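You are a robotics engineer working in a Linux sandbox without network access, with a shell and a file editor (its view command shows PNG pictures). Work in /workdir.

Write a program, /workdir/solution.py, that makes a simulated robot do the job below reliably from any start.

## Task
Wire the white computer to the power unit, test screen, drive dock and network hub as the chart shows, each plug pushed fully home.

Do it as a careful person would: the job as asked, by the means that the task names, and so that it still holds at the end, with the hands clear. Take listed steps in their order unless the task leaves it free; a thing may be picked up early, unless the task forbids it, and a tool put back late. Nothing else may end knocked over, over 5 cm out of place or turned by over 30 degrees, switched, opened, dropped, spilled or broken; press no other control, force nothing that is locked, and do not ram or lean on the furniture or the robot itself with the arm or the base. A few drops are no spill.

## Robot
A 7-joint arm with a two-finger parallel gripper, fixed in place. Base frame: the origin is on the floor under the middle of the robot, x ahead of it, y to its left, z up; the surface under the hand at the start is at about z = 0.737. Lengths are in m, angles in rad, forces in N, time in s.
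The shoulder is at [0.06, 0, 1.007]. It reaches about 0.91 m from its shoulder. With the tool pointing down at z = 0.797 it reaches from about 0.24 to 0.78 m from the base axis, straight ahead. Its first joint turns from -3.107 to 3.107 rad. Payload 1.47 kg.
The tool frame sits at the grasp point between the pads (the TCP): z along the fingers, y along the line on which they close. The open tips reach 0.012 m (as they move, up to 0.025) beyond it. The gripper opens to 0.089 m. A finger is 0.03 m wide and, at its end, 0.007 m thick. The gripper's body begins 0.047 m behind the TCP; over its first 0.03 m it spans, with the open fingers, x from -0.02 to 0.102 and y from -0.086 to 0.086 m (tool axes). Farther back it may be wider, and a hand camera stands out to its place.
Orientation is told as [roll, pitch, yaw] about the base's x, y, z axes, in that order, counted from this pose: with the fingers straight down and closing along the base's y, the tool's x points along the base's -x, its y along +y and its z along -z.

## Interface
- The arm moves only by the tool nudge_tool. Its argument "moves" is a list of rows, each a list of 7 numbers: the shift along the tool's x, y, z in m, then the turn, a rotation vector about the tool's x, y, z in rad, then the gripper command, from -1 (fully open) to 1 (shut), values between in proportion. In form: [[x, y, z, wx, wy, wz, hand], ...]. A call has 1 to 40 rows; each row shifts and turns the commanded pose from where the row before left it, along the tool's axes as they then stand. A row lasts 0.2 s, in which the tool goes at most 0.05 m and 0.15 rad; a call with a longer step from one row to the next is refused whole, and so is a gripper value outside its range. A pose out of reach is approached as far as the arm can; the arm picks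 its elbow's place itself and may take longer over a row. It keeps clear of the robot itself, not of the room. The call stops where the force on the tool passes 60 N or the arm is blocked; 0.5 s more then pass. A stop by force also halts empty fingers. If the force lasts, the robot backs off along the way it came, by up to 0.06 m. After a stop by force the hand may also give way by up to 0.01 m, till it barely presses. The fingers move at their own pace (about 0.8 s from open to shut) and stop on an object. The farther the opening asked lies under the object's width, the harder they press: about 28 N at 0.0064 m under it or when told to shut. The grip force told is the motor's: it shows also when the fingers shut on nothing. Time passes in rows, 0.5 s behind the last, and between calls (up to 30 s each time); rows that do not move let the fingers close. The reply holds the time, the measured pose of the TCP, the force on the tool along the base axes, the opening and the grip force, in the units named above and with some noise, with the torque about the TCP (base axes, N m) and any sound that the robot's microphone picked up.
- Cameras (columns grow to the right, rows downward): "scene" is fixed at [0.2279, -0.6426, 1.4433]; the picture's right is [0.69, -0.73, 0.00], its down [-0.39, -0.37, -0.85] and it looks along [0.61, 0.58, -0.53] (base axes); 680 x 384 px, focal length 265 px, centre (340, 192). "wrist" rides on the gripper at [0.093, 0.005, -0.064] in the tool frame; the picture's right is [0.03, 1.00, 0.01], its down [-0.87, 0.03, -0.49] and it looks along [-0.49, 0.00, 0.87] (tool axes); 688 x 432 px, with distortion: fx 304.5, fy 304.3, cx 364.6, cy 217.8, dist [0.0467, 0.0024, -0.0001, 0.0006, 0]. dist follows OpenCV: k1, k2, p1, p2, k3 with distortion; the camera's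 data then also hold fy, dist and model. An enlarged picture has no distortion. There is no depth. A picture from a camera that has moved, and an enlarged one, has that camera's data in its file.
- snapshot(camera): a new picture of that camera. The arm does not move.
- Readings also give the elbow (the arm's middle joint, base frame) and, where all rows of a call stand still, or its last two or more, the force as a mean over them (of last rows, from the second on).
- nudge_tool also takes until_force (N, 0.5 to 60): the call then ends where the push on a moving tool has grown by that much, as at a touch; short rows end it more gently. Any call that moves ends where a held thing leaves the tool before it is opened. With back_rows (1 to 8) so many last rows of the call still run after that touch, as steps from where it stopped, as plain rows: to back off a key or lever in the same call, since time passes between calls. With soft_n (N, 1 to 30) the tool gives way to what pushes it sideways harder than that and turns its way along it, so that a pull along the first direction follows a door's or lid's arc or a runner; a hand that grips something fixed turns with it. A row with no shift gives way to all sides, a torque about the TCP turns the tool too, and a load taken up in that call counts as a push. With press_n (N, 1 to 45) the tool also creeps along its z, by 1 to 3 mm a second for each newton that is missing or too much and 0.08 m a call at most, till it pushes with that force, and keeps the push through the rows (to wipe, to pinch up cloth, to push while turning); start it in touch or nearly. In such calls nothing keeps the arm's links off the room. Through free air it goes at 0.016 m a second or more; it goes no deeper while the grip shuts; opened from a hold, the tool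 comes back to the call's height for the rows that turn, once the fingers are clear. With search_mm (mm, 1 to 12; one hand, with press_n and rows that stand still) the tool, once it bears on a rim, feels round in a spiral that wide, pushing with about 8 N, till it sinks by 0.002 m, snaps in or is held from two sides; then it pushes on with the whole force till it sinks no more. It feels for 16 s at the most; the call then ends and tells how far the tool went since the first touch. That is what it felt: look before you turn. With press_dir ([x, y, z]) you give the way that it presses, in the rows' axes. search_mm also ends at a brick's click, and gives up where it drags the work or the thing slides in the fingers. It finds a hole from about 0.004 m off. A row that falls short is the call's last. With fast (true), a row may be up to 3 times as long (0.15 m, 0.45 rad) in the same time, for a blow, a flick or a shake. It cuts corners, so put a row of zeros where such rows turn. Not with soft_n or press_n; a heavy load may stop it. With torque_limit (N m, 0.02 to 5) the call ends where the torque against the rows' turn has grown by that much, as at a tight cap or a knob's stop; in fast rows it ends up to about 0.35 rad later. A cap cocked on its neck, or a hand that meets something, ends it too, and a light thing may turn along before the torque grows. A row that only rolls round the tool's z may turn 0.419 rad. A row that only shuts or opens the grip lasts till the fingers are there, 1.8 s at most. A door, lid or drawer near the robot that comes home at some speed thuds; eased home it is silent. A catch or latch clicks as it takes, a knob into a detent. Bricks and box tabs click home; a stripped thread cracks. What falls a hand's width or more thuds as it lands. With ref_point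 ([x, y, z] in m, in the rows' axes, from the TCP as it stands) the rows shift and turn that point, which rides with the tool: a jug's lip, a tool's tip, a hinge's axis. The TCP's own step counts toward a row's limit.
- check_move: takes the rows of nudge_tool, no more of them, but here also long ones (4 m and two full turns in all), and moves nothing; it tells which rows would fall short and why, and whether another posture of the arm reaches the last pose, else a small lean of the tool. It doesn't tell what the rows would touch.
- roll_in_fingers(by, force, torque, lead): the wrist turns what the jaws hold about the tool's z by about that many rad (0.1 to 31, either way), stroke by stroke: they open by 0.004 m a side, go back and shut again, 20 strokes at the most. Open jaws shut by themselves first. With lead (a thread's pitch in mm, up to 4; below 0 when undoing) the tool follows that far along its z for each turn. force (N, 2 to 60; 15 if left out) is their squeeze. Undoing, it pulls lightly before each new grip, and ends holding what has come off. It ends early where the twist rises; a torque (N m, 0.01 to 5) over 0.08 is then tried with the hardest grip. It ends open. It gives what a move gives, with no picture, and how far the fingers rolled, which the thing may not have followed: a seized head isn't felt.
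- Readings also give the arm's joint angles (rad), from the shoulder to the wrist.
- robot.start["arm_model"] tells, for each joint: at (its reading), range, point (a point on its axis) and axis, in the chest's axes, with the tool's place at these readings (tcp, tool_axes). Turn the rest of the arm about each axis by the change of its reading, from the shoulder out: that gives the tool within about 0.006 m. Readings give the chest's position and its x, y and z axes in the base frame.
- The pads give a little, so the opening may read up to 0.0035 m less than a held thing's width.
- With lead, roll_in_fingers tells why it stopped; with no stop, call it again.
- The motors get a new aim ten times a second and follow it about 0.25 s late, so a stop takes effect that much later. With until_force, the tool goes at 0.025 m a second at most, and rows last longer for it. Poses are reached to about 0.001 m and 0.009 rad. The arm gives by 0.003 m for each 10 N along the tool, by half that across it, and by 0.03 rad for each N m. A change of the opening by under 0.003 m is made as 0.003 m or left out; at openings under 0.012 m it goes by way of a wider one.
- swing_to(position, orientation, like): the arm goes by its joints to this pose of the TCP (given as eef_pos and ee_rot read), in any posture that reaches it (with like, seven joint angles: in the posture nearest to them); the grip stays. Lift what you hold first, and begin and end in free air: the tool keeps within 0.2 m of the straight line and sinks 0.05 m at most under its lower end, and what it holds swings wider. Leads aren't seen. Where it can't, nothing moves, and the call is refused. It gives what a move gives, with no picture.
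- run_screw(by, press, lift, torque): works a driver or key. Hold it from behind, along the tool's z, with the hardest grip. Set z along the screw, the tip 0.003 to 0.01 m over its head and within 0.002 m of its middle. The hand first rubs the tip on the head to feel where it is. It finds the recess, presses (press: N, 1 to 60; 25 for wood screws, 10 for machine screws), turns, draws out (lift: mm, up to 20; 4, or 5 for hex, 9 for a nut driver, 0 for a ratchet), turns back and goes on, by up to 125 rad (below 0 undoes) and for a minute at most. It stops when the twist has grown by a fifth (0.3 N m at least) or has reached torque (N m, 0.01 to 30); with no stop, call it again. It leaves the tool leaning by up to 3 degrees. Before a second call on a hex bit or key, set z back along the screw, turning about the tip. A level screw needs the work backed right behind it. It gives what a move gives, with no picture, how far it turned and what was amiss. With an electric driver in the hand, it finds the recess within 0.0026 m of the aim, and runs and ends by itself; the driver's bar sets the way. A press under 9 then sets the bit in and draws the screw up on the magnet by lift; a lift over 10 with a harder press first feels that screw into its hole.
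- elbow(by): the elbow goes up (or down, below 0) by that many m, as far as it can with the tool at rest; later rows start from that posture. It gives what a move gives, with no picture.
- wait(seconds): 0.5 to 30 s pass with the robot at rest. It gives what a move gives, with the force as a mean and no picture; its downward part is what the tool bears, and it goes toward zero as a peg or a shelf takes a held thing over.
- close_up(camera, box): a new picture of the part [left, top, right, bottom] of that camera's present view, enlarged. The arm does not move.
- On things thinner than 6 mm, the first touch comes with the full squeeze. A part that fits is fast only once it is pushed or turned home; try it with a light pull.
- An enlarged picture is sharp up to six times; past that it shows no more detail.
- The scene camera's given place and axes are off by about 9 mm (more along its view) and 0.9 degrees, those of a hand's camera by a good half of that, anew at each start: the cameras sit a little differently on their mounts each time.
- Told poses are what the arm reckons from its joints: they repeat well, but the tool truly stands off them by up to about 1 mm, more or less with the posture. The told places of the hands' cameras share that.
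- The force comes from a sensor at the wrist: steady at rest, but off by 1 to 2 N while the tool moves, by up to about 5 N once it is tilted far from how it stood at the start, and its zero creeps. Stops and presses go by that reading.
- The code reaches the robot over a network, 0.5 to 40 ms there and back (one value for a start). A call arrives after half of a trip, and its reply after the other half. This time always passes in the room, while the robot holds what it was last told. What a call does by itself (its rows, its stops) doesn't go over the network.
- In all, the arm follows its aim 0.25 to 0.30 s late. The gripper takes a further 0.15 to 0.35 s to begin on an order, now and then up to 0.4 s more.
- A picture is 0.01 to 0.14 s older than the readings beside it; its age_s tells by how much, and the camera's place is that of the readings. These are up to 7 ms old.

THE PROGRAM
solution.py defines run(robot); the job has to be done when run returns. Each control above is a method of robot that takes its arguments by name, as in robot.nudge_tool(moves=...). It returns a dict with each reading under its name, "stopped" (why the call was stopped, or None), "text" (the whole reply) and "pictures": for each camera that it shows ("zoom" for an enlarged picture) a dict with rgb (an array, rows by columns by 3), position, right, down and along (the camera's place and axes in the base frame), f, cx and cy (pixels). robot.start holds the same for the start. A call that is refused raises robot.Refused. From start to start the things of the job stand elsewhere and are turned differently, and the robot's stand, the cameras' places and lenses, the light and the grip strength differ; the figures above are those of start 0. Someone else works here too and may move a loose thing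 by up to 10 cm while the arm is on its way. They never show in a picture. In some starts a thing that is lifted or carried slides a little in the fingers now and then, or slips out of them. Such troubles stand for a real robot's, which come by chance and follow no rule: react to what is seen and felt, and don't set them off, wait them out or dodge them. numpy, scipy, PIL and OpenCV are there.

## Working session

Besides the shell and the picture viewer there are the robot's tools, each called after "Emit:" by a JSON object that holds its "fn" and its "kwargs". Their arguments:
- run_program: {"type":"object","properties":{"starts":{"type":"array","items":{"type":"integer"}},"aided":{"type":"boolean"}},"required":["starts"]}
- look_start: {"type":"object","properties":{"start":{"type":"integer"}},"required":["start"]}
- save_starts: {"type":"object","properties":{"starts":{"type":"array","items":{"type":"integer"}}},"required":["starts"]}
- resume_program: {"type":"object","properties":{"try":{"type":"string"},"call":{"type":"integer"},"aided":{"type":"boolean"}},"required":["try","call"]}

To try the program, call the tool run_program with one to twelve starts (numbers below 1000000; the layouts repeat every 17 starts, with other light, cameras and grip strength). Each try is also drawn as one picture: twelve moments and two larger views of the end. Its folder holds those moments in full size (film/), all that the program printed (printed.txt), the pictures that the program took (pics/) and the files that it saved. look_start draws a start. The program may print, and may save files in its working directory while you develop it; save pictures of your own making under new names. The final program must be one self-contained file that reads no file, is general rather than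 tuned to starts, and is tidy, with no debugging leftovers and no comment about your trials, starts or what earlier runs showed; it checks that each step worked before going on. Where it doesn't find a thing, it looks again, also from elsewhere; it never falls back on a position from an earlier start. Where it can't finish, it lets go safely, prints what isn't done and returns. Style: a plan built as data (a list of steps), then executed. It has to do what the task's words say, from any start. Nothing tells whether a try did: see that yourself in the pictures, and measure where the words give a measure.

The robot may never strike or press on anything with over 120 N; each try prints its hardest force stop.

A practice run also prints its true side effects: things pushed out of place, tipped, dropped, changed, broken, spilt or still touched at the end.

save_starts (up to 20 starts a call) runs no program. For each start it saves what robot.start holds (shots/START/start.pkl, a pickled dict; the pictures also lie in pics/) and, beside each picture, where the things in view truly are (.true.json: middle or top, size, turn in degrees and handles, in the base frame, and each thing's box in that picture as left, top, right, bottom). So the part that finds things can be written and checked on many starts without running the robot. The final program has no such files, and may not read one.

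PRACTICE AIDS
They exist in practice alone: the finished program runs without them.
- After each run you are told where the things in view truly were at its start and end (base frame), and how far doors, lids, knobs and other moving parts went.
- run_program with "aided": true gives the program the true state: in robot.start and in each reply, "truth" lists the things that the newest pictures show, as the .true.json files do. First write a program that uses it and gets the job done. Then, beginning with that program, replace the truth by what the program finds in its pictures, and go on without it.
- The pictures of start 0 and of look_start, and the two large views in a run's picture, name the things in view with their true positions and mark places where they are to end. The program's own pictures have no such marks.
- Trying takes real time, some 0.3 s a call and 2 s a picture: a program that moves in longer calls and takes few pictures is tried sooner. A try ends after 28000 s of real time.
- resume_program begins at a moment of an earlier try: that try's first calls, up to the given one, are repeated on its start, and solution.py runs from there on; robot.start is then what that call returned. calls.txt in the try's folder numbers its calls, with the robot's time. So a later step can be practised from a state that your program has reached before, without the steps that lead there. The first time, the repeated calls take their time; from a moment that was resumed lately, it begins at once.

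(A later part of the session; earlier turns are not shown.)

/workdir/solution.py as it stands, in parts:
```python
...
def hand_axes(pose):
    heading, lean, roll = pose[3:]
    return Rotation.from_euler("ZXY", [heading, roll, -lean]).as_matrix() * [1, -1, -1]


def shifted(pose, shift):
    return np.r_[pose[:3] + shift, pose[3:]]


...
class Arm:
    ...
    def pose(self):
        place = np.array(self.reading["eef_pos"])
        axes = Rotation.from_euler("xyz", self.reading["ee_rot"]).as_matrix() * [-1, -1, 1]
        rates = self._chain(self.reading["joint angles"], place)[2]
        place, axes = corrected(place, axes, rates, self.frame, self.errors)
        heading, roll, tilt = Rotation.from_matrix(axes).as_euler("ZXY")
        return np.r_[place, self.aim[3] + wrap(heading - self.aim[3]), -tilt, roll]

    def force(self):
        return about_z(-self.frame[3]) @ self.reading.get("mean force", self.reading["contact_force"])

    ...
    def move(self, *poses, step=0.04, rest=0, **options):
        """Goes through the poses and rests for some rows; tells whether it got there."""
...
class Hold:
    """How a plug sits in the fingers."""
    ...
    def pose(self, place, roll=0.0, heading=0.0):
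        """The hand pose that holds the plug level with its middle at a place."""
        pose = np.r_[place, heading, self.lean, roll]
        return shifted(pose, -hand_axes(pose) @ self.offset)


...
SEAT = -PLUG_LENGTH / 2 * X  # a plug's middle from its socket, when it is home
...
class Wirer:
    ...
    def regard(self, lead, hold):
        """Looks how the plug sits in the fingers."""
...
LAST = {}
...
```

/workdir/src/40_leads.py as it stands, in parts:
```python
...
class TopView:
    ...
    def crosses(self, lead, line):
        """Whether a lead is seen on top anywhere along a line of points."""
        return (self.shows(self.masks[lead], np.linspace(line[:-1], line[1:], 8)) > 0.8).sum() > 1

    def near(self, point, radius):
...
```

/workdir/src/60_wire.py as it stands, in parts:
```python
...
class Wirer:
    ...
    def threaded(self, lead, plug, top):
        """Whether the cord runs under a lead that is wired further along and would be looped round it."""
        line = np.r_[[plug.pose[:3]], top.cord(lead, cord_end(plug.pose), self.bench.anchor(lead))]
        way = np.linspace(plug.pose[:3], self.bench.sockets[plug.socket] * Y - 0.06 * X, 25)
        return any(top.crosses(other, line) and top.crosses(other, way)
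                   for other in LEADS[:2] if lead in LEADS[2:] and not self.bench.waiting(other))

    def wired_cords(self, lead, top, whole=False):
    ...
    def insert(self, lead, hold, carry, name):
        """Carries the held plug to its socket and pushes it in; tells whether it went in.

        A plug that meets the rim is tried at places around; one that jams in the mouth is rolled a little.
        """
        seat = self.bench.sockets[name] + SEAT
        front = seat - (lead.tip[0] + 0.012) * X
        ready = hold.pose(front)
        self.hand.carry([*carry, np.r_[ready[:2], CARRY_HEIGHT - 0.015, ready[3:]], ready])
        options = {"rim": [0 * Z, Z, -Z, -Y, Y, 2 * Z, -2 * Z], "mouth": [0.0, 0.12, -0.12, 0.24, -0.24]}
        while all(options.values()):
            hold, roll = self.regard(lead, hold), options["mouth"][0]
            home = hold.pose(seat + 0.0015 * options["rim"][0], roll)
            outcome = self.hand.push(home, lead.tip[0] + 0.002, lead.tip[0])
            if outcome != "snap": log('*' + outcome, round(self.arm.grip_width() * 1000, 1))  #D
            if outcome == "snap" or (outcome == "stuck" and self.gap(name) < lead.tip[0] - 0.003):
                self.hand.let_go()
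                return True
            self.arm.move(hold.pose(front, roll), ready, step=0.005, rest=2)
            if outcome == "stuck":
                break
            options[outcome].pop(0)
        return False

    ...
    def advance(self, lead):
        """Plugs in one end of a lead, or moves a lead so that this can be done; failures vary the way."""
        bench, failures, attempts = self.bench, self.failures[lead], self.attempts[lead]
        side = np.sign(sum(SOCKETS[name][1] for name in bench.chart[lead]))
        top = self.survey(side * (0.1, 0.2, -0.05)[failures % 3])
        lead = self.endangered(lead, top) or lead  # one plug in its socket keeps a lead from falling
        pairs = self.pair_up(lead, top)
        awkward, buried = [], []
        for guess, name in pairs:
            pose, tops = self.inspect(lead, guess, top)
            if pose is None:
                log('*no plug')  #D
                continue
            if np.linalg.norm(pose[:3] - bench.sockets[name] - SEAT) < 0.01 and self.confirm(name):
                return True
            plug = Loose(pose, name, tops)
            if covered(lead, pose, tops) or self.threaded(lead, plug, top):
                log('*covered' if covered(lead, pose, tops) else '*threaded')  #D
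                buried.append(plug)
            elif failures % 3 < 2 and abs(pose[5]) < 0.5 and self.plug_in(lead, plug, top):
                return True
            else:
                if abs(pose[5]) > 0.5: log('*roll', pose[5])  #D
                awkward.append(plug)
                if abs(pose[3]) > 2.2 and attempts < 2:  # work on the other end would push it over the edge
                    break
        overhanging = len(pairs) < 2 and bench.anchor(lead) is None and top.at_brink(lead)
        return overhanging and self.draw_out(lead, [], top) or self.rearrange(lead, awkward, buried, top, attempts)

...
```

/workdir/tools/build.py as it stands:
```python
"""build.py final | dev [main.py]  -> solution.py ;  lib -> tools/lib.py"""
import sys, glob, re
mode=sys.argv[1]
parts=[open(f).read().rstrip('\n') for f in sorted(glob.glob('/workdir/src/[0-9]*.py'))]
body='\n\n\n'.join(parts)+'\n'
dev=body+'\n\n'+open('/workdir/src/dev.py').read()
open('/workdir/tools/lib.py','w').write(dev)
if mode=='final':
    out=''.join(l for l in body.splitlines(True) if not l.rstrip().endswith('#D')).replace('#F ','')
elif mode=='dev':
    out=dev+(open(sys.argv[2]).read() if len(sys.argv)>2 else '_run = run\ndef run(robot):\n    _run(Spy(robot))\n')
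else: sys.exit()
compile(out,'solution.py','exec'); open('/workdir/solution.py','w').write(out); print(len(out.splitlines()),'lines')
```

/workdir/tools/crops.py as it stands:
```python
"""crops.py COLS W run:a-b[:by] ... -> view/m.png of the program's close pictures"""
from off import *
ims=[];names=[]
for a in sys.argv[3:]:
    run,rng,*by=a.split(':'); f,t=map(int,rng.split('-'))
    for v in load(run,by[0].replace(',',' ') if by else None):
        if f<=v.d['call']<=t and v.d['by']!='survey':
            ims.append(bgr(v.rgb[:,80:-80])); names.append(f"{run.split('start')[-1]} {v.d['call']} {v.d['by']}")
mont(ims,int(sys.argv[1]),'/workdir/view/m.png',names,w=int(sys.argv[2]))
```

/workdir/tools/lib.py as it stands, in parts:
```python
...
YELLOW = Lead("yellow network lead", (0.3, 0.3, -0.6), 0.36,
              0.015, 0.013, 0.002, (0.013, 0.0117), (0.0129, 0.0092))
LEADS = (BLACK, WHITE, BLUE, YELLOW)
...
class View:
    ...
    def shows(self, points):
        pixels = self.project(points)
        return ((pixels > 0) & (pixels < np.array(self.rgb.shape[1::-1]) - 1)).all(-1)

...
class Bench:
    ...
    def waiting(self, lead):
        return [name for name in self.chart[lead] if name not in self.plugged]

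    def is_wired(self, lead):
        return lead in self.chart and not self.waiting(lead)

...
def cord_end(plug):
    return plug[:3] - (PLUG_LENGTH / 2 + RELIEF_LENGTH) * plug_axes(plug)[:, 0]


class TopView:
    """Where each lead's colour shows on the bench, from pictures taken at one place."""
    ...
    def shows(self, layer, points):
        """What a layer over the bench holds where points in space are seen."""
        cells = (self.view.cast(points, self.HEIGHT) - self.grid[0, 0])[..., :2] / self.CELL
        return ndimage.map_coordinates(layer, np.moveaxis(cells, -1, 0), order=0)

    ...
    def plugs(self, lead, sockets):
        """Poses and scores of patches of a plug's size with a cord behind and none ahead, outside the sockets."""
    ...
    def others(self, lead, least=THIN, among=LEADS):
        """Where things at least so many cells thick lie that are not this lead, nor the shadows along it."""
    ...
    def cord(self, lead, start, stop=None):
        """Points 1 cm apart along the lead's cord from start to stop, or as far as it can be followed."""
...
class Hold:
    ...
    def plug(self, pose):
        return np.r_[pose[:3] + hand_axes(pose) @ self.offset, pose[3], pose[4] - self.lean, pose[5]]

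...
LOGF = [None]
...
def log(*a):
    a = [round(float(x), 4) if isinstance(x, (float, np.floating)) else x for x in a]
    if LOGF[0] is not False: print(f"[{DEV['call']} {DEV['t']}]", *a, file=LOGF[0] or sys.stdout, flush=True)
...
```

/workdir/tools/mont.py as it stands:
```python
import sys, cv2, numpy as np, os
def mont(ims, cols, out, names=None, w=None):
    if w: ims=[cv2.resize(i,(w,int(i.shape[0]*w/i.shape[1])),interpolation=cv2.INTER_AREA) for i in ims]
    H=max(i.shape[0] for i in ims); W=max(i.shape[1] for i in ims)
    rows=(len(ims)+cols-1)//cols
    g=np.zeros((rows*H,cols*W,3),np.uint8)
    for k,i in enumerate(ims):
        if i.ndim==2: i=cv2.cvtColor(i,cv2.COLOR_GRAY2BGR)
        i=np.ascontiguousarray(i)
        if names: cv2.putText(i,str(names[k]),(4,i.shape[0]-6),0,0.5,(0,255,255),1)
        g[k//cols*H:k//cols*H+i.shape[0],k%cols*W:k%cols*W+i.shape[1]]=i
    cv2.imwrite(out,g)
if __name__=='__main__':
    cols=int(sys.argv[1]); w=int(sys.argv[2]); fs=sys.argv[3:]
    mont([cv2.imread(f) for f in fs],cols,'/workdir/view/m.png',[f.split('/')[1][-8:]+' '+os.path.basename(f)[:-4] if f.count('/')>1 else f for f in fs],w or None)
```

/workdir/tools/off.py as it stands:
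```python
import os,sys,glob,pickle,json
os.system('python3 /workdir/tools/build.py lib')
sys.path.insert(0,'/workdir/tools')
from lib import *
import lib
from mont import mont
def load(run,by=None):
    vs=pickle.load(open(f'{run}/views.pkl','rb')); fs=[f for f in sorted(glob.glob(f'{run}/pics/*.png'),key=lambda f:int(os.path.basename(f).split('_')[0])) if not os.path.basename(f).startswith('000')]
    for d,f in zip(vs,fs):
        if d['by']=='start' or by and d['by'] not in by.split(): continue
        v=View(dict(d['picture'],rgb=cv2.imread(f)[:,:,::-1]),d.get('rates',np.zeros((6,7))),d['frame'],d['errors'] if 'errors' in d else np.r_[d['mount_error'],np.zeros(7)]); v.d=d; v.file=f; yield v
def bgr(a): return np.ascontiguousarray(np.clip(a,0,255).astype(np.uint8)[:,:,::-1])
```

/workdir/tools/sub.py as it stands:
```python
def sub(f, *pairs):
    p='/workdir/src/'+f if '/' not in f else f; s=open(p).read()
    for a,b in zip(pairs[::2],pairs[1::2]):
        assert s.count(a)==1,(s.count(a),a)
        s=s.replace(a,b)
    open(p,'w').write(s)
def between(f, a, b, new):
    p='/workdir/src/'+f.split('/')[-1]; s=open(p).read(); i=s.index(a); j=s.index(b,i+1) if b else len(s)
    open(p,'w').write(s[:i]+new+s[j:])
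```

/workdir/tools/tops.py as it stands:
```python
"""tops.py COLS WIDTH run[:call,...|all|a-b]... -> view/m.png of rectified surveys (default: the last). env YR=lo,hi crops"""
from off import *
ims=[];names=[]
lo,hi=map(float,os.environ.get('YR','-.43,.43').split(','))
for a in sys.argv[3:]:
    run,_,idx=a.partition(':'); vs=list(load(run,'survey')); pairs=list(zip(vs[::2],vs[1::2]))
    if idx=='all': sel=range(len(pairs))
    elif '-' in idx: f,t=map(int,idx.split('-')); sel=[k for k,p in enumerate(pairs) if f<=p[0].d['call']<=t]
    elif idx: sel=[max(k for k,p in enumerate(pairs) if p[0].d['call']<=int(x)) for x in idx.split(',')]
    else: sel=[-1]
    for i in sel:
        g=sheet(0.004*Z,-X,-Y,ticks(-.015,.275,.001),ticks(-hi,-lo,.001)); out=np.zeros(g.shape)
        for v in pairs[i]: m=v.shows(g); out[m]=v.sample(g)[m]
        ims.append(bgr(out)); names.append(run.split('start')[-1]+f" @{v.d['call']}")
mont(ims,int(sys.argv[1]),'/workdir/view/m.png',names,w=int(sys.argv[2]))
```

Emit:
{"fn": "resume_program", "kwargs": {"try": "035_start5107", "call": 189, "aided": true}}

```text
start 5107: the program ran to its end; ended at 782 s after 342 calls; force stops 0; side effects: none; picture: runs/036_start5107/film.png
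truly, at the start (base frame, m): black lead middle [0.462, 0.375, 0.75]; black plug middle [0.408, 0.564, 0.753], turned 26.0 degrees; black plug middle [0.454, 0.18, 0.753], turned 168.0 degrees; yellow lead middle [0.557, 0.205, 0.752]; yellow plug middle [0.631, 0.383, 0.753], turned -9.0 degrees; yellow plug middle [0.434, 0.06, 0.753], turned 143.0 degrees; white lead middle [0.549, 0.33, 0.75]; white plug middle [0.494, 0.485, 0.752], turned 20.0 degrees; white plug middle [0.606, 0.175, 0.752], turned -160.0 degrees; blue lead middle [0.593, 0.136, 0.75]; blue plug middle [0.585, 0.295, 0.753], turned -1.0 degrees; blue plug middle [0.611, -0.022, 0.752], turned -173.0 degrees; cream top shell middle [0.589, -0.409, 0.752], turned -82.0 degrees; blue circuit board middle [0.768, -0.33, 0.767], turned -54.0 degrees; rib rest middle [0.77, -0.333, 0.752], turned -54.0 degrees
truly, at the end (base frame, m): black lead middle [0.533, 0.422, 0.764]; black plug middle [0.613, 0.54, 0.782], turned -84.0 degrees; black plug middle [0.633, 0.314, 0.782], turned -86.0 degrees; yellow lead middle [0.574, 0.029, 0.769]; yellow plug middle [0.651, 0.13, 0.783], turned -84.0 degrees; yellow plug middle [0.67, -0.082, 0.783], turned -84.0 degrees; white lead middle [0.555, 0.34, 0.769]; white plug middle [0.624, 0.421, 0.783], turned -85.0 degrees; white plug middle [0.637, 0.27, 0.783], turned -85.0 degrees; blue lead middle [0.574, 0.09, 0.768]; blue plug middle [0.645, 0.176, 0.782], turned 94.0 degrees; blue plug middle [0.657, 0.04, 0.783], turned 95.0 degrees
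8 plugged
```

```bash
cd /workdir && python3 tools/summ.py runs/036_* | cut -c1-900
```

```text
036_start5107: @14 roll 1.5708; @22 roll 1.583; @23 turn over 1; @50 roll 1.5583; @58 roll 1.5844; @59 turn over 1; @86 roll 1.5619; @94 roll 1.5826; @96 slide blu [-.1 -.22 -1.6 ] [-.02 .02] [1.25 .03]; @118 roll 1.5618; @126 roll 1.5724; @127 turn over 1; ok; @196 high ; @216 rim 17.5; @224 rim 17.1; @232 rim 17.1; ok(23N/22); ok; ok
```

```bash
cd /workdir && python3 tools/resume.py runs/035_start5107 410 "DEV['tries']=9" "wirer.attempts[BLUE]=7"
```

```text
1551 lines
```

Emit:
{"fn": "resume_program", "kwargs": {"try": "035_start5107", "call": 409, "aided": true}}

```text
start 5107: the program ran to its end; ended at 1520 s after 519 calls; force stops 0; side effects: none; picture: runs/037_start5107/film.png
truly, at the start (base frame, m): black lead middle [0.462, 0.375, 0.75]; black plug middle [0.408, 0.564, 0.753], turned 26.0 degrees; black plug middle [0.454, 0.18, 0.753], turned 168.0 degrees; yellow lead middle [0.557, 0.205, 0.752]; yellow plug middle [0.631, 0.383, 0.753], turned -9.0 degrees; yellow plug middle [0.434, 0.06, 0.753], turned 143.0 degrees; white lead middle [0.549, 0.33, 0.75]; white plug middle [0.494, 0.485, 0.752], turned 20.0 degrees; white plug middle [0.606, 0.175, 0.752], turned -160.0 degrees; blue lead middle [0.593, 0.136, 0.75]; blue plug middle [0.585, 0.295, 0.753], turned -1.0 degrees; blue plug middle [0.611, -0.022, 0.752], turned -173.0 degrees; cream top shell middle [0.589, -0.409, 0.752], turned -82.0 degrees; blue circuit board middle [0.768, -0.33, 0.767], turned -54.0 degrees; rib rest middle [0.77, -0.333, 0.752], turned -54.0 degrees
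truly, at the end (base frame, m): black lead middle [0.525, 0.378, 0.77]; black plug middle [0.613, 0.54, 0.782], turned -84.0 degrees; black plug middle [0.487, 0.198, 0.756], turned -158.0 degrees; yellow lead middle [0.376, 0.225, 0.659]; yellow plug middle [0.494, 0.232, 0.755], turned 90.0 degrees; yellow plug middle [0.354, 0.225, 0.474], turned -99.0 degrees; white lead middle [0.557, 0.327, 0.769]; white plug middle [0.623, 0.421, 0.783], turned -83.0 degrees; white plug middle [0.636, 0.268, 0.782], turned -80.0 degrees; blue lead middle [0.479, 0.195, 0.755]; blue plug middle [0.496, 0.351, 0.755], turned 70.0 degrees; blue plug middle [0.519, 0.044, 0.755], turned -28.0 degrees
4 plugged
```

```bash
cd /workdir && python3 tools/summ.py runs/037_* | cut -c1-900;  python3 tools/resume.py runs/035_start5107 515 "DEV['tries']=9"
```

```text
037_start5107: @6 endangered yel; @10 no plug; @24 STOP carry:row 5: force; @24 !!blue the lead was caught or lost on the way; @42 roll 1.5656; @50 roll 1.5765; @52 rake blu [-.17 .08 2.07] [-.03 -.05] [.5 .3]; @53 STOP rake:row 13: force; @53 !!blue the fingers met something beside the plug; @60 endangered yel; @64 no plug; @72 covered; @73 drag yel 10 [-.21 .07] [ .06 -.02]; @77 STOP draw_out:row 6: force; @86 endangered yel; @90 no plug; @98 covered; @99 drag yel 8 [-.18 .07] [.06 . ]; @101 STOP close_on:row 12: force; @101 !!blue the fingers met something on their way down; @108 endangered yel; @112 no plug; @120 covered; @121 aloft yel 8 [-.18 .07] [.06 . ]; @123 STOP close_on:row 12: force; @123 !!blue the fingers met something on their way down; @138 roll 1.5632; @146 roll 1.5775; @147 turn over -1; @174 roll 1.5659; @182 roll 1.5734; @184 turn over -1; @211 roll 1.5645; @219 roll
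1551 lines
```

Emit:
{"fn": "resume_program", "kwargs": {"try": "035_start5107", "call": 514, "aided": true}}

```text
start 5107: the program ran to its end; ended at 1413 s after 374 calls; force stops 0; side effects: none; picture: runs/038_start5107/film.png
truly, at the start (base frame, m): black lead middle [0.462, 0.375, 0.75]; black plug middle [0.408, 0.564, 0.753], turned 26.0 degrees; black plug middle [0.454, 0.18, 0.753], turned 168.0 degrees; yellow lead middle [0.557, 0.205, 0.752]; yellow plug middle [0.631, 0.383, 0.753], turned -9.0 degrees; yellow plug middle [0.434, 0.06, 0.753], turned 143.0 degrees; white lead middle [0.549, 0.33, 0.75]; white plug middle [0.494, 0.485, 0.752], turned 20.0 degrees; white plug middle [0.606, 0.175, 0.752], turned -160.0 degrees; blue lead middle [0.593, 0.136, 0.75]; blue plug middle [0.585, 0.295, 0.753], turned -1.0 degrees; blue plug middle [0.611, -0.022, 0.752], turned -173.0 degrees; cream top shell middle [0.589, -0.409, 0.752], turned -82.0 degrees; blue circuit board middle [0.768, -0.33, 0.767], turned -54.0 degrees; rib rest middle [0.77, -0.333, 0.752], turned -54.0 degrees
truly, at the end (base frame, m): black lead middle [0.533, 0.422, 0.763]; black plug middle [0.613, 0.54, 0.782], turned -84.0 degrees; black plug middle [0.633, 0.314, 0.782], turned -87.0 degrees; yellow lead middle [0.572, 0.011, 0.772]; yellow plug middle [0.651, 0.131, 0.783], turned 94.0 degrees; yellow plug middle [0.67, -0.082, 0.783], turned 95.0 degrees; white lead middle [0.555, 0.342, 0.769]; white plug middle [0.624, 0.421, 0.783], turned -85.0 degrees; white plug middle [0.637, 0.27, 0.783], turned -85.0 degrees; blue lead middle [0.502, 0.22, 0.767]; blue plug middle [0.383, 0.322, 0.752], turned -141.0 degrees; blue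 plug middle [0.645, 0.176, 0.782], turned 95.0 degrees
8 plugged
```

```bash
cd /workdir && python3 tools/summ.py runs/038_* | cut -c1-900
```

```text
038_start5107: ok; @47 no plug; @55 roll 1.6149; @56 turn over -1; @83 roll -.5271; @87 no plug; @89 rake yel [-.19 .06 .05] [. .03] [-1.52 .3 ]; @102 no plug; @111 high -.09; ok; @150 no plug; @151 swing yel 4 [-.22 -.05] [ .08 -.17]; @168 no plug; @169 swing yel 3 [-.23 -.19] [ .09 -.06]; @186 no plug; @187 swing yel 3 [-.22 -.2 ] [ .08 -.05]; @189 STOP close_on:row 12: force; @210 high -.04; @232 mouth 15.2; @242 mouth 15.2; @251 mouth 15.2; @260 rim 15.2; @269 rim 15.2; @277 rim 15.2; @286 rim 15.2; @294 rim 15.2; @303 mouth 14.8; @311 rim 15.2; @319 rim 15.2; @320 width .0156; @320 !!yellow the plug did not go in 21N/53; ok
```

```bash
cd /workdir && tools/lg runs/037_start5107 6 24 | cut -c1-150; tools/py tools/crops.py 4 380 runs/037_start5107:7-14
```

```text
6 *endangered yel
6 loose [(1.2, ([-.058, .123, .654])), (0.6, ([-.232, -.077, -1.963]))]
10 inspect [-.2275 -.0742 .0065 -2.1565 .0003 -.0001] .145 -.0 TRUE[114.5 28.1 .2] 36 90
10 inspect [-.2336 -.0854 .0041 -2.0067 -.0394 -.0541] .335 .0001 TRUE[104.7 11.2 2.6] 28 90
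10 inspect [-.2341 -.0842 .0046 -2.008 -.0362 1.5435] .3474 .0001 TRUE[105.5 12.3 2.1] 28 90
10 inspect [-.2329 -.0828 .007 -2.0057 -.0412 -.2249] .3144 .0001 TRUE[107.3 11.5 -.3] 28 90
10 inspect [-.2382 -.0801 .0273 -2.0093 -.0372 -.0084] .2879 .0001 TRUE[107.5 17.9 -20.6] 28 90
10 inspect [-.2308 -.0671 .0294 -2.1565 -.0659 -.0706] .29 .0002 TRUE[118.6 34.7 -22.7] 36 90
10 *no plug
14 inspect [-.0577 .1224 .0066 .6449 -.001 -.] .9901 -.0001 TRUE[.4 -.7 1.] -0 89
17 hover [.0001 -.0006 -. -.0016 -. .] 1.0
20 regard [.2 .9 .] [.0056 .0003 -.0003] .9468 TRUE[.4 -. 1.] 1 89
24 SETBACK blue USB lead the lead was caught or lost on the way
```

View /workdir/view/m.png

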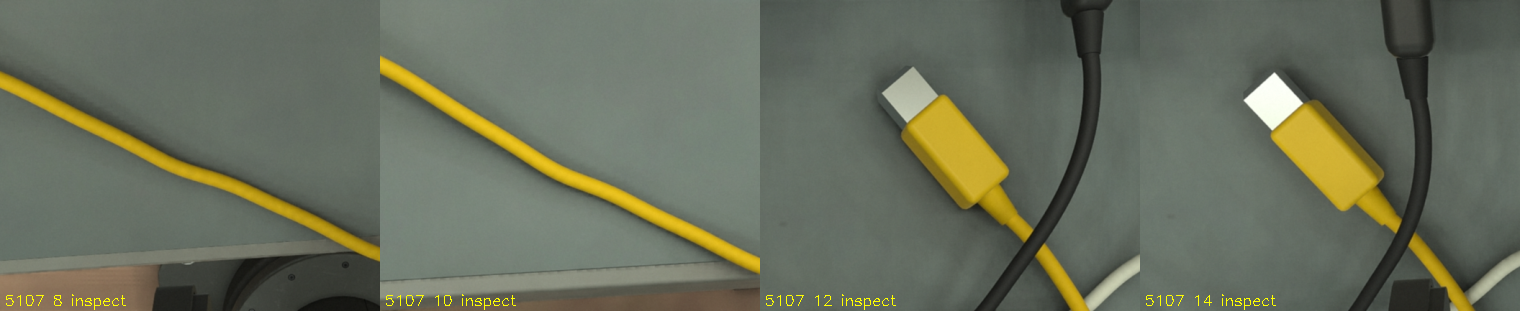

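```bash
cd /workdir && tools/py - <<'E'
from off import *
for run,call,note in (('037_start5107',6,'under b, over w'),('025_start24',312,'ub'),('027_start1707',322,'ub'),('029_start3407',320,'ub'),('029_start3402',306,'over b, under w'),('025_start31',310,'under w'),('027_start1717',295,'over w'),('029_start3410',339,'')):
    top=TopView(*[v for v in load('runs/'+run,'survey') if v.d['call'] in (call-1,call)])
    a=max((f[0] for f in top.plugs(YELLOW,[])),key=lambda q:q[1])
    line=np.r_[[a[:3]],top.cord(YELLOW,cord_end(a))]; P=np.linspace(line[:-1],line[1:],8,axis=1).reshape(-1,3)
    own=top.shows(top.masks[YELLOW],P); o=[]
    for other in LEADS[:2]:
        m=top.shows(top.masks[other],P); near=top.shows(ndimage.binary_dilation(top.others(YELLOW,among=[other]),iterations=7),P)
        o.append(f"{other.name[:3]} top3 {np.sort(m)[-3:].round(2)} ownmin {np.sort(own[near])[:3].round(2)}")
    print(run[-5:],note,*o)
E
```

```text
t5107 under b, over w bla top3 [0.   0.   0.13] ownmin [1. 1. 1.] whi top3 [0. 0. 0.] ownmin [1. 1. 1.]
art24 ub bla top3 [0.   0.52 1.  ] ownmin [0. 0. 1.] whi top3 [0. 0. 0.] ownmin [1. 1. 1.]
t1707 ub bla top3 [0. 0. 1.] ownmin [0.   0.16 0.6 ] whi top3 [0. 0. 0.] ownmin [1. 1. 1.]
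t3407 ub bla top3 [0. 0. 1.] ownmin [0.   0.03 0.81] whi top3 [0. 0. 0.] ownmin [1. 1. 1.]
t3402 over b, under w bla top3 [0. 0. 0.] ownmin [0.14] whi top3 [1. 1. 1.] ownmin [0. 0. 0.]
art31 under w bla top3 [0.02 0.09 0.23] ownmin [] whi top3 [0. 0. 1.] ownmin [0.   0.74 1.  ]
t1717 over w bla top3 [0.   0.   0.03] ownmin [] whi top3 [0. 0. 0.] ownmin [1. 1. 1.]
t3410  bla top3 [0. 1. 1.] ownmin [] whi top3 [1. 1. 1.] ownmin [0. 0. 0.]
```

```bash
cd /workdir && YR=-0.41,0.3 tools/py tools/tops.py 3 470 runs/038_start5107:all
```

```text
(no output)
```

View /workdir/view/m.png

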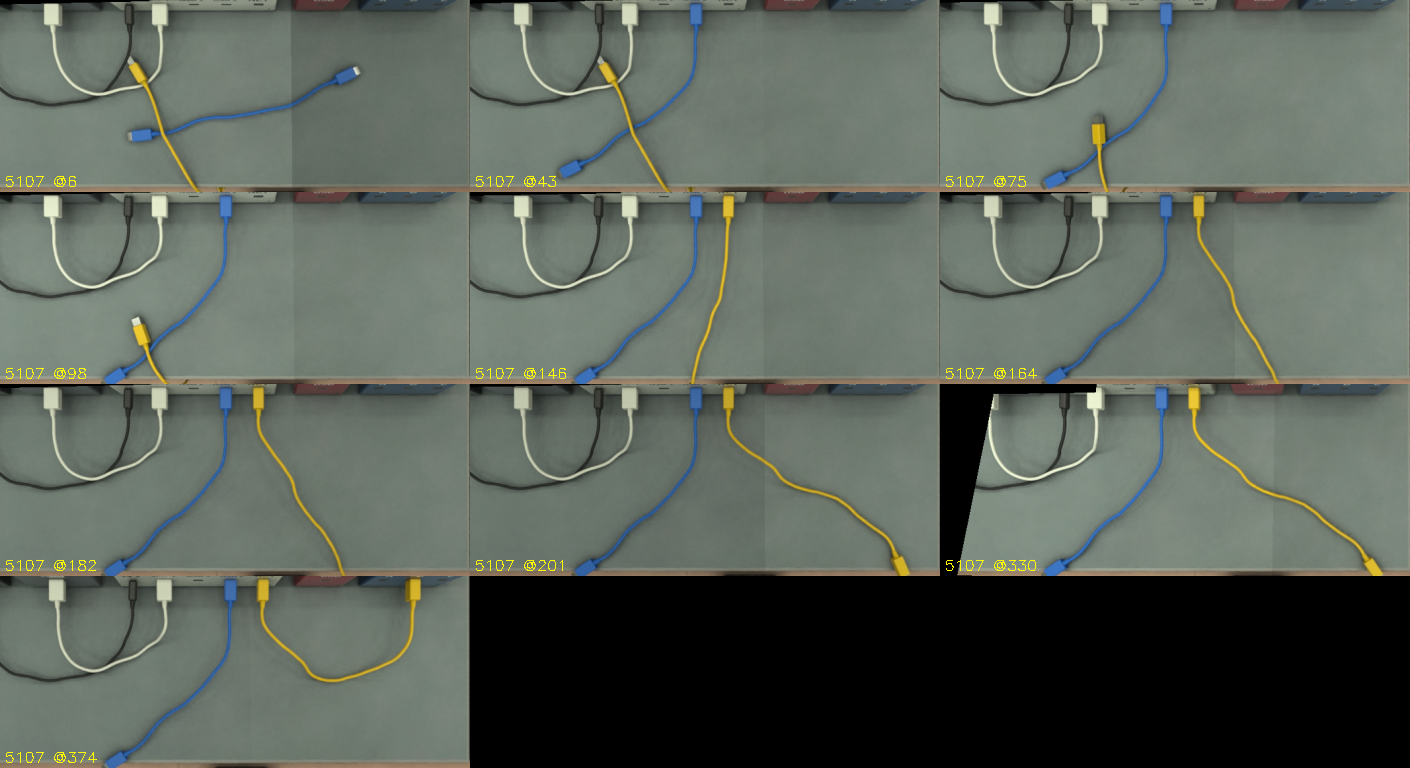

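```bash
cd /workdir && tools/py - <<'E'
from sub import *
sub('src/40_leads.py','''        return (self.shows(self.masks[lead], np.linspace(line[:-1], line[1:], 8)) > 0.8).sum() > 1
''','''        return (self.shows(self.masks[lead], np.linspace(line[:-1], line[1:], 16)) > 0.8).any()
''')
sub('src/60_wire.py','''        return any(top.crosses(other, line) and top.crosses(other, way)
                   for other in LEADS[:2] if lead in LEADS[2:] and not self.bench.waiting(other))
''','''        return any(top.crosses(other, line) or all(close.crosses(other, line) for close in plug.tops)
                   for other in LEADS[:2] if lead in LEADS[2:] and self.bench.is_wired(other) and top.crosses(other, way))
''',
'''        awkward, buried = [], []
''','''        awkward, buried, unseen = [], [], 2 - len(pairs)
''',
'''                log('*no plug')  #D
''','''                log('*no plug')  #D
                unseen += 1
''',
'overhanging = len(pairs) < 2 and','overhanging = unseen > 0 and')
E
tools/lg runs/038_start5107 201 252 'fit_roll' | cut -c1-130 | grep -v "push \[-1[0-9]" | head -40
```

```text
201 loose [(0.9, ([-.249, -.344, -2.749]))]
202 mv hover [-.2733 -.37 .1449 .0027 .3858 .0004] err [.7 -.6 -.7] F [.7 -.9 -.3] w .0304 q [.2 -.4 -.7 2.7 -.1 .4 -.6] 
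204 mv hover [-.3066 -.2407 .1361 -.0027 .6012 .0001] err [.7 -.7 -.6] F [.2 -.1 -.1] w .0304 q [.4 -1. -1. 3.1 -1.3 .4 .4] 
205 inspect [-.2562 -.3475 .0066 -2.7401 .0031 .] .51 .0 TRUE[5. .6 .1] -0 90
205 inspect [-.2612 -.3488 .0087 -2.7413 .017 -.1793] .9655 -.0003 TRUE[-.1 1.4 -2.] -0 90
206 mv hover [-.3757 -.3404 .1364 -.0024 .6013 .0007] err [.2 -.6 -.2] F [.3 -.7 -.3] w .0304 q [-. -1.3 -1.3 3.1 -1.1 .8 -.2] 
208 mv hover [-.2446 -.2705 .157 . .1986 .0021] err [1.3 -.9 .2] F [1.1 -.2 -.1] w .0304 q [.9 -.7 -1.1 2.6 -.8 .9 .3] 
210 *high -.04
211 mv reach [-.2438 -.344 .0696 -2.7395 .7995 -.0397] err [1.3 -.5 -.5] F [.7 -.1 -.6] w .0213 q [.5 .7 -.7 1.8 -.1 1.4 2.4] 
212 hover [.0009 -.0009 -. -.0023 -.0001 -.] 1.0
213 mv close_on [-.2449 -.3438 .0299 -2.7403 .7969 -.0475] err [-.6 .6 -.2] F [.4 -. .1] w .0213 q [.5 .7 -.7 1.9 -. 1.3 2.4] 
214 mv grip [-.2449 -.3438 .03 -2.7403 .7969 -.0475] err [-.6 .6 -.1] F [.4 . .2] w .0156 q [.5 .7 -.7 1.8 -. 1.3 2.4] 
215 regard [-.2 .6 .] [-.0003 .0006 -.0001] 1.0 TRUE[.4 -.3 -.8] -0 90
216 mv carry [-.2452 -.3426 .0397 -2.7403 .7969 -.0475] err [-.1 .9 -.4] F [.2 .1 -.4] w .0156 q [.5 .7 -.7 1.9 -. 1.4 2.4] 
217 mv carry [-.2448 -.3425 .0855 -2.7394 .7948 -.0469] err [.3 1. .5] F [.4 -. -.4] w .0156 q [.5 .6 -.7 1.8 -.1 1.4 2.4] 
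218 mv carry [-.1499 -.3429 .0842 -2.7393 .7957 -.0473] err [.1 .6 -.8] F [.2 -.1 -.5] w .0152 q [.3 .9 -.6 1.3 . 1.7 2.4] 
219 mv carry [-.1396 -.3367 .0844 -2.3273 .3485 -.0006] err [-.8 1. -.6] F [.3 -. -.3] w .0152 q [.4 .5 -.6 1.9 -. 1. 2.1] 
220 mv carry [-.086 -.3103 .0848 -.4092 .3535 .0015] err [.2 .6 -.2] F [.4 -.6 -.4] w .0156 q [-. .3 -.1 2.3 -.1 .3 .2] 
221 mv carry [-.0742 -.3043 .085 .002 .7978 .0042] err [.8 .9 -.] F [.3 -.2 -.6] w .0156 q [-.8 .5 .5 2.5 -.3 -.5 -.2] 
222 mv carry [-.0562 -.3048 .0695 .001 .7957 .0043] err [.1 .8 -.5] F [.5 -.3 -.4] w .0156 q [-.7 .5 .5 2.4 -.3 -.5 -.2] 
223 mv carry [-.0571 -.3043 .0574 .001 .7957 .0042] err [-.7 1.3 -1.1] F [.6 -.6 -.3] w .0156 q [-.7 .6 .4 2.4 -.3 -.5 -.2] 
224 regard [.2 .1 .] [-.0017 .0006 .0001] 1.0 TRUE[.1 -.6 -.3] -0 90
225 mv push [-.0459 -.3056 .0594 .0006 .7857 -.0021] err [.7 -.2 .9] F [.4 -.4 -.3] w .0156 q [-.7 .6 .4 2.3 -.2 -.5 -.2] 
226 mv push [-.042 -.3055 .0596 .0016 .7867 -.002] err [.6 -.1 1.1] F [-1. -.1 .5] w .0156 q [-.7 .6 .4 2.3 -.2 -.4 -.2] 
227 mv push [-.042 -.3055 .0597 .0016 .7837 -.0021] err [-1.4 -.3 .9] F [-4.3 .4 1.6] w .0156 q [-.7 .6 .4 2.3 -.2 -.4 -.2] 
228 mv push [-.0418 -.3055 .0599 -.0004 .7777 -.0021] err [-3.2 -.5 .3] F [-7.8 .2 2.2] w .0152 q [-.7 .6 .4 2.3 -.2 -.4 -.2] 
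229 mv push [-.0418 -.3054 .0599 -.0044 .7787 -.0021] err [-5.2 -.7 -1.] F [-11.9 .3 3.] w .0152 q [-.6 .6 .4 2.3 -.2 -.4 -.2] 
230 mv push [-.0417 -.3054 .0601 -.0046 .7727 .0008] err [-7.1 -1.1 -2.5] F [-13.4 -.4 1.7] w .0152 q [-.6 .6 .4 2.3 -.2 -.4 -.2] 
231 mv push [-.0416 -.3056 .0606 -.0017 .7727 -.0014] err [-9. -1.5 -3.6] F [-16. -. .5] w .0152 q [-.6 .6 .4 2.3 -.2 -.4 -.2] 
232 mv push [-.0417 -.3057 .0604 -.0006 .7777 .0008] err [-1.1 -.1 -.2] F [-3.5 .7 -.2] w .0152 q [-.6 .6 .4 2.3 -.2 -.4 -.2] 
232 *mouth 15.2
233 mv insert [-.0554 -.3057 .059 -.004 .7837 -.0007] err [.9 -.1 .5] F [.6 -.4 -.6] w .0152 q [-.7 .6 .4 2.4 -.2 -.5 -.2] 
234 regard [-.1 .4 .] [.0009 .0006 -.] 1.0 TRUE[-.3 -.2 .3] 0 89
235 mv push [-.047 -.3089 .0587 .0087 .7914 .1237] err [-.5 -.8 .4] F [.5 -.2 -.2] w .0152 q [-.9 .6 .6 2.3 -.4 -.4 -.1] 
236 mv push [-.0427 -.3088 .0593 .0081 .7923 .1229] err [-.3 -.7 1.] F [-.5 -.1 1.4] w .0152 q [-.9 .7 .6 2.3 -.4 -.4 -.1] 
237 mv push [-.0426 -.3087 .0595 .0077 .7893 .1233] err [-2.2 -.7 .6] F [-3.9 -.6 2.6] w .0152 q [-.9 .6 .6 2.3 -.4 -.4 -.1] 
238 mv push [-.0425 -.3087 .0596 .0058 .7851 .1224] err [-4.1 -.5 -.5] F [-7.3 -.2 2.5] w .0152 q [-.9 .6 .6 2.3 -.4 -.4 -.1] 
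239 mv push [-.0424 -.3087 .0598 .0038 .7799 .1215] err [-6. -.5 -1.8] F [-11. -.4 2.6] w .0152 q [-.9 .6 .6 2.3 -.4 -.4 -.1] 
240 mv push [-.0424 -.3088 .0598 .0057 .7805 .1265] err [-8. -.5 -3.5] F [-12. -.3 .1] w .0152 q [-.9 .6 .6 2.3 -.4 -.4 -.1] 
241 mv push [-.0424 -.3087 .0598 .0052 .7801 .123] err [-10. -.4 -4.4] F [-15.7 .1 .1] w .0152 q [-.9 .6 .6 2.3 -.4 -.4 -.1] 
```

```bash
cd /workdir && tools/lg runs/038_start5107 330 362 'fit_roll' | grep -E "regard|grip|mv push|inspect" | cut -c1-125 | head -12; echo; tools/lg runs/035_start5102 335 366 'fit_roll' | grep -E "regard|grip|mv push|inspect"| cut -c1-125 | head -12; echo;  tools/lg runs/035_start5102 470 500 'fit_roll' | grep -E "regard|grip|mv push|inspect"| cut -c1-125 | head -9
```

```text
334 inspect [-.2561 -.3492 .0065 -2.5439 .0016 -.] .4478 .0 TRUE[8.8 .5 .1] -0 90
334 inspect [-.2598 -.3508 .0082 -2.5437 .003 -.1675] .535 -.0002 TRUE[4.8 1.2 -1.5] -0 90
334 inspect [-.2629 -.3532 .0076 -2.5457 .0114 1.5278] .8093 .0004 TRUE[.9 1. -.9] -0 90
334 inspect [-.2546 -.35 .0101 -2.775 -.0821 -.0174] .225 -.0001 TRUE[9.6 1.6 -3.4] 13 90
334 inspect [-.2529 -.3453 .0212 -2.3969 -.5367 -.0017] .2147 .0001 TRUE[13.8 -.3 -14.5] -9 90
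334 inspect [-.2401 -.3341 .0273 -2.5325 -.1943 .2426] .2709 -.0001 TRUE[30.6 3.5 -20.6] -1 90
343 mv grip [-.2486 -.3453 .0292 -2.5476 .7978 .0023] err [-.1 -.2 -.3] F [.2 -. .1] w .0152 q [.6 .7 -.7 2. -.2 1.2 2.4] 
344 regard [.3 1.1 .] [.0026 .0006 -.0005] 1.0 TRUE[.9 -.9 -.1] 1 90
353 regard [-.5 .2 .] [-.0001 .0009 .] 1.0 TRUE[-.1 -.4 .3] 0 90
354 mv push [-.0463 -.3053 .0585 .0044 .7957 .0008] err [.2 .2 .2] F [.5 -.3 -.6] w .0152 q [-.7 .6 .5 2.3 -.2 -.5 -.3] 
355 mv push [-.042 -.3055 .0587 .003 .7957 -.0006] err [.5 . .4] F [.2 -.5 -.3] w .0152 q [-.7 .6 .5 2.3 -.2 -.5 -.3] 
356 mv push [-.0405 -.3055 .0589 .003 .7957 -.0006] err [. .1 .4] F [-.6 -.8 .1] w .0152 q [-.7 .6 .4 2.3 -.2 -.5 -.3] 

338 inspect [-.1927 -.0093 .0065 1.6436 .0021 .0001] .9898 -.0 
343 mv grip [-.1902 -.0258 .0299 1.6467 .7975 -.0051] err [.8 .2 .8] F [.2 -.8 -.5] w .0149 q [.5 .3 -.2 2.4 1.5 .8 -2.6] 
344 regard [-.1 -.3 .] [.0022 .0006 .] 1.0 
353 regard [-.8 -.1 -.] [-. .0008 .] .9691 
354 mv push [-.0462 -.0925 .0598 -.0033 .789 .0052] err [-.4 -.5 .4] F [-.4 -. .1] w .0151 q [1. .5 -.5 2.5 .5 -.5 .2] 
355 mv push [-.043 -.0922 .0586 -.0035 .782 .0031] err [-1.2 -.2 -.8] F [-3.5 -.1 -.6] w .0151 q [1. .5 -.5 2.5 .5 -.5 .2] 
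356 mv push [-.0421 -.0921 .0579 -.0035 .78 .0031] err [-2.3 -. -1.2] F [-4.4 . -1.2] w .0151 q [1. .5 -.5 2.5 .5 -.5 .2] 
357 mv push [-.0408 -.0922 .0565 .0008 .785 .0073] err [-3. -.1 -2.1] F [-5.3 .4 -1.6] w .0151 q [1. .6 -.4 2.5 .5 -.5 .2] 
358 mv push [-.0401 -.092 .0566 .0008 .787 .0073] err [-4.3 . -1.1] F [-10.3 -.5 1.9] w .0151 q [1. .6 -.4 2.5 .4 -.5 .2] 
359 mv push [-.0399 -.0916 .0568 -.004 .783 -.0004] err [-6.1 .5 -1.3] F [-12.5 -.4 1.9] w .0151 q [1. .6 -.5 2.5 .5 -.5 .2] 
360 mv push [-.0396 -.092 .0564 .0022 .785 .0038] err [-7.8 .3 -2.2] F [-14.9 -.3 2.1] w .0151 q [1. .6 -.4 2.5 .5 -.5 .2] 
361 mv push [-.0381 -.092 .0569 -.0027 .78 .0059] err [-8.3 .5 -2.5] F [-15.8 -.6 2.2] w .0151 q [1. .6 -.4 2.5 .5 -.5 .2] 

476 inspect [-.1734 -.029 .0065 1.423 .0021 .0001] .9897 -.0 
481 mv grip [-.1754 -.0463 .0292 1.4183 .7994 .0032] err [-.4 -.5 .1] F [.2 -1.1 -.4] w .0151 q [.2 .3 .1 2.5 1.6 .7 -2.6] 
482 regard [.3 .1 .] [.001 .0006 -.0001] 1.0 
491 regard [-.7 -.1 .] [.0022 .0006 -.] 1.0 
492 mv push [-.0473 -.0918 .0585 -.0015 .7977 .003] err [-.4 .2 -.2] F [-.1 -.2 .] w .0151 q [1.3 .7 -.9 2.5 -.1 -.5 .8] 
493 mv push [-.0435 -.0923 .0584 -.0015 .7977 .0031] err [-.5 -.3 -.3] F [-.6 -.1 .3] w .0151 q [1.3 .7 -.9 2.5 -.1 -.5 .8] 
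494 mv push [-.0418 -.092 .0586 -.0032 .7957 .0024] err [-.9 -. -.2] F [-2.4 -.8 .6] w .0151 q [1.3 .7 -.9 2.5 -.1 -.5 .8] 
495 mv push [-.039 -.0923 .0586 -.0018 .7957 .0038] err [-. -. -.4] F [-1.7 -.5 -.1] w .0151 q [1.3 .7 -.9 2.5 -.1 -.5 .8] 
496 mv push [-.0382 -.0919 .0584 -.0001 .7957 -.0053] err [-1.3 .5 -.6] F [-3.6 -. .8] w .0151 q [1.3 .7 -.9 2.5 -.1 -.5 .8] 
```

```bash
cd /workdir && cat > /tmp/exp.py <<'E'
def experiment(arm,hand,wirer,bench):
    name='computer NET'; seat=bench.sockets[name]+SEAT; front=seat-0.025*X
    hold=wirer.regard(YELLOW,Hold(arm.pose(),np.r_[front,0,0,0])); hold.lean=0.796; ready=hold.pose(front)
    def poke(off,roll):
        home=hold.pose(seat+off,roll); arm.aim=arm.pose(); arm.move(shifted(home,-.015*X),step=.004,rest=2); idle=arm.force()
        for _ in range(9):
            arm.move(shifted(arm.aim,.002*X),step=.0025,rest=2); s=home[0]-arm.pose()[0]; f=arm.force()-idle
            if s<.0065 or -f[0]>9: break
        return home,s,f
    for off,roll in [(0*Z,0),(.001*Z,0),(-.001*Z,0),(-.002*Z,0),(.001*Y,0),(-.001*Y,0),(0*Z,.1),(0*Z,-.1)]:
        for how in 'ws':
            home,s,f=poke(off,roll); r=''
            if s>.0065:
                p=arm.pose()
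                if how=='w':
                    arm.move(*[p+[.002,.0015*np.sin(a),.0015*np.cos(a),0,0,.06*np.sin(a/2)] for a in np.linspace(0,4*np.pi,17)],shifted(p,.002*X),rest=2)
                    arm.move(shifted(arm.pose(),.003*X),rest=2)
                else:
                    arm.aim=p if 0 else arm.aim; arm.move(shifted(p,.001*X),rest=2); arm.move(rest=2,press_n=9,search_mm=2,press_dir=hand_axes(arm.aim)[0].tolist())
                    if not LAST.get('said'): LAST['said']=1; print(arm.reading['text'][:300])
                r=((arm.pose()-home)[:3]*1000+off*1000).round(1)
            print((off*1000)[1:],roll,how,round(s*1000,1),f.round(0),r)
            if how=='s': arm.aim=arm.pose()
            arm.move(shifted(arm.pose(),-.01*X),ready,step=.004,rest=2)
            if s<=.0065: break
E
python3 tools/resume.py runs/035_start5102 353 "DEV['tries']=0" "experiment(arm,hand,wirer,bench); return" && cat /tmp/exp.py >> solution.py
```

```text
1552 lines
```

Emit:
{"fn": "resume_program", "kwargs": {"try": "035_start5102", "call": 352}}

```text
start 5102: the program ran to its end; ended at 678 s after 106 calls; force stops 0; side effects: st yellow lead a is still touched; picture: runs/039_start5102/film.png
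truly, at the start (base frame, m): black lead middle [0.406, 0.331, 0.739]; black plug middle [0.379, 0.524, 0.741], turned -12.0 degrees; black plug middle [0.487, 0.157, 0.741], turned -135.0 degrees; yellow lead middle [0.382, 0.192, 0.739]; yellow plug middle [0.447, 0.374, 0.748], turned -28.0 degrees; yellow plug middle [0.363, -0.002, 0.742], turned -178.0 degrees; white lead middle [0.458, 0.501, 0.738]; white plug middle [0.541, 0.616, 0.741], turned -63.0 degrees; white plug middle [0.478, 0.352, 0.741], turned -141.0 degrees; blue lead middle [0.528, 0.154, 0.738]; blue plug middle [0.555, 0.309, 0.74], turned 1.0 degrees; blue plug middle [0.46, 0.015, 0.74], turned 142.0 degrees; wiring chart middle [0.858, 0.267, 0.875], turned -84.0 degrees
truly, at the end (base frame, m): black lead middle [0.513, 0.457, 0.753]; black plug middle [0.604, 0.572, 0.771], turned -92.0 degrees; yellow lead middle [0.488, 0.062, 0.754]; yellow plug middle [0.57, 0.165, 0.772], turned -92.0 degrees; yellow plug middle [0.586, -0.053, 0.771], turned -92.0 degrees; white plug middle [0.6, 0.452, 0.771], turned -92.0 degrees; white plug middle [0.595, 0.3, 0.771], turned -92.0 degrees; blue lead middle [0.51, 0.148, 0.758]; blue plug middle [0.592, 0.206, 0.771], turned -92.0 degrees; blue plug middle [0.588, 0.07, 0.771], turned -92.0 degrees; contact cleaner can middle [0.757, -0.066, 0.823], turned -151.0 degrees; wiring chart middle [0.858, 0.267, 0.875], turned -84.0 degrees; thermal pads box middle [0.926, -0.067, 0.795], turned -61.0 degrees; rib rest middle [0.601, -0.276, 0.74], turned -119.0 degrees; blue circuit board middle [0.602, -0.273, 0.756], turned -119.0 degrees
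[0. 0.] 0 w 8.7 [-10.  -0.  -0.] [-8.8 -0.2 -2.3]
[0. 0.] 0 s 6.2 [-9. -0. -1.] 
[0. 1.] 0 w 6.4 [-3. -0. -2.] 
[-0. -1.] 0 w 6.3 [-7.  1.  2.] 
[-0. -2.] 0 w 7.5 [-10.  -2.   5.] [-6.5  0.8 -1.3]
time_s: 579.1
eef_pos: [0.5698, 0.1617, 0.7937]
ee_rot: [-0.019, 0.777, 3.091]
contact_force: [-7.5, -1.8, 3.0]
mean force: [-8.13, -0.01, 2.95]
wrist_torque: [-0.19, 0.15, 0.02]
grip_width: 0.0149
grasp_force: 27.4
joint angles: [0.909, 0.536, -0.398, 2.464, 0.496, -0.525, 0.154]
elbow: [0.1941, 0.
[-0. -2.] 0 s 9.8 [-11.  -1.   5.] [-5.1  0.  -1.1]
[1. 0.] 0 w 6.0 [-3. -1. -2.] 
[-1. -0.] 0 w 5.9 [-3.  2. -0.] 
[0. 0.] 0.1 w 9.8 [-9. -0.  3.] [-8.5  0.8 -0.2]
[0. 0.] 0.1 s 9.4 [-10.   0.   3.] [-3.5  0.8  0.4]
[0. 0.] -0.1 w 9.8 [-10.   1.   1.] [-9.7  0.2 -0.2]
[0. 0.] -0.1 s 9.4 [-10.  -1.   3.] [-8.8  0.2  0.6]
```

```bash
cd /workdir && python3 - <<'E'
import glob,re
for f in sorted(glob.glob('runs/0[123]*/log.txt')):
    if f[5:8]<'018': continue
    seq=''; out=[]; roll=''
    for l in open(f):
        t=l.split('] ',1)[-1]
        if t.startswith('*high'): roll=t[5:].strip()
        if t.startswith(('*mouth','*rim','*stuck')): seq+=t[1]
        elif t.startswith(('SEATED','SETBACK')):
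            if seq: out.append(roll+seq+('+' if t[2]=='A' else '-'))
            seq=roll=''
    if out: print(f[5:8],f[14:-8],*out,end=' | ')
E
```

```text
018 7 r+ | 019 1 rr+ | 019 2 rr+ | 019 5 -0.13s- -0.15s- s- -0.11s- | 020 15 rrrrrrr- rrr+ | 020 3 rrrrrrr- rrrr+ | 020 9 r+ | 021 14 mm- mmmm- rr- 0.25mrrrrrrr- | 021 18 0.04r+ | 021 3 -0.11mm+ | 025 21 mrrrrrrr- -0.37mmmrrrrrrr- | 025 32 m+ 0.24mmmrrrrmm- | 027 1707 rr+ | 027 1711 mmmrrmm- | 027 1716 rr+ rr+ | 028 32 m+ | 029 3415 0.36mmmmrrrrrrr- | 029 3416 ms- | 035 5101 mms- | 035 5102 mmmrrmrrrrr- | 035 5106 0.08mmmmrm- | 035 5111 rr+ s+ | 035 5116 m+ | 036 5107 rrr+ | 038 5107 -0.04mmmrrrrrmrr- | 
```

```bash
cd /workdir && tools/py - <<'E'
from sub import *
sub('src/60_wire.py','''        A plug that meets the rim is tried at places around; one that jams in the mouth is rolled a little.
''','''        A plug that meets the rim is tried at places around; one that jams in the mouth is shifted or rolled a little.
''',
'''        options = {"rim": [0 * Z, Z, -Z, -Y, Y, 2 * Z, -2 * Z], "mouth": [0.0, 0.12, -0.12, 0.24, -0.24]}
        while all(options.values()):
            hold, roll = self.regard(lead, hold), options["mouth"][0]
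            home = hold.pose(seat + 0.0015 * options["rim"][0], roll)
''','''        options = {"rim": [0 * Z, -Z, Z, -Y, Y, -2 * Z, 2 * Z],
                   "mouth": [(0.0, 0.0), (0.001, 0.0), (0.0, 0.12), (0.0, -0.12), (-0.001, 0.0)]}
        while all(options.values()):
            hold, (rise, roll) = self.regard(lead, hold), options["mouth"][0]
            home = hold.pose(seat + 0.0015 * options["rim"][0] + rise * Z, roll)
''',
'''            options[outcome].pop(0)
''','''            options["mouth" if rise or roll else outcome].pop(0)
''')
E
python3 tools/build.py dev; tools/py - <<'E'
from off import *
lib.LOGF[0]=False
vs=list(load('runs/037_start5107','survey inspect'))
top=TopView(*vs[:2]); tops=[TopView(v) for v in vs if v.d['call'] in (12,14)]
p=np.array([-.0577,.1224,.0066,.6449,0,0]); line=np.r_[[p[:3]],top.cord(YELLOW,cord_end(p))]
print([[t.crosses(o,line) for t in (top,*tops)] for o in LEADS[:2]])
E
```

```text
1540 lines
[[np.False_, np.True_, np.True_], [np.False_, np.False_, np.False_]]
```

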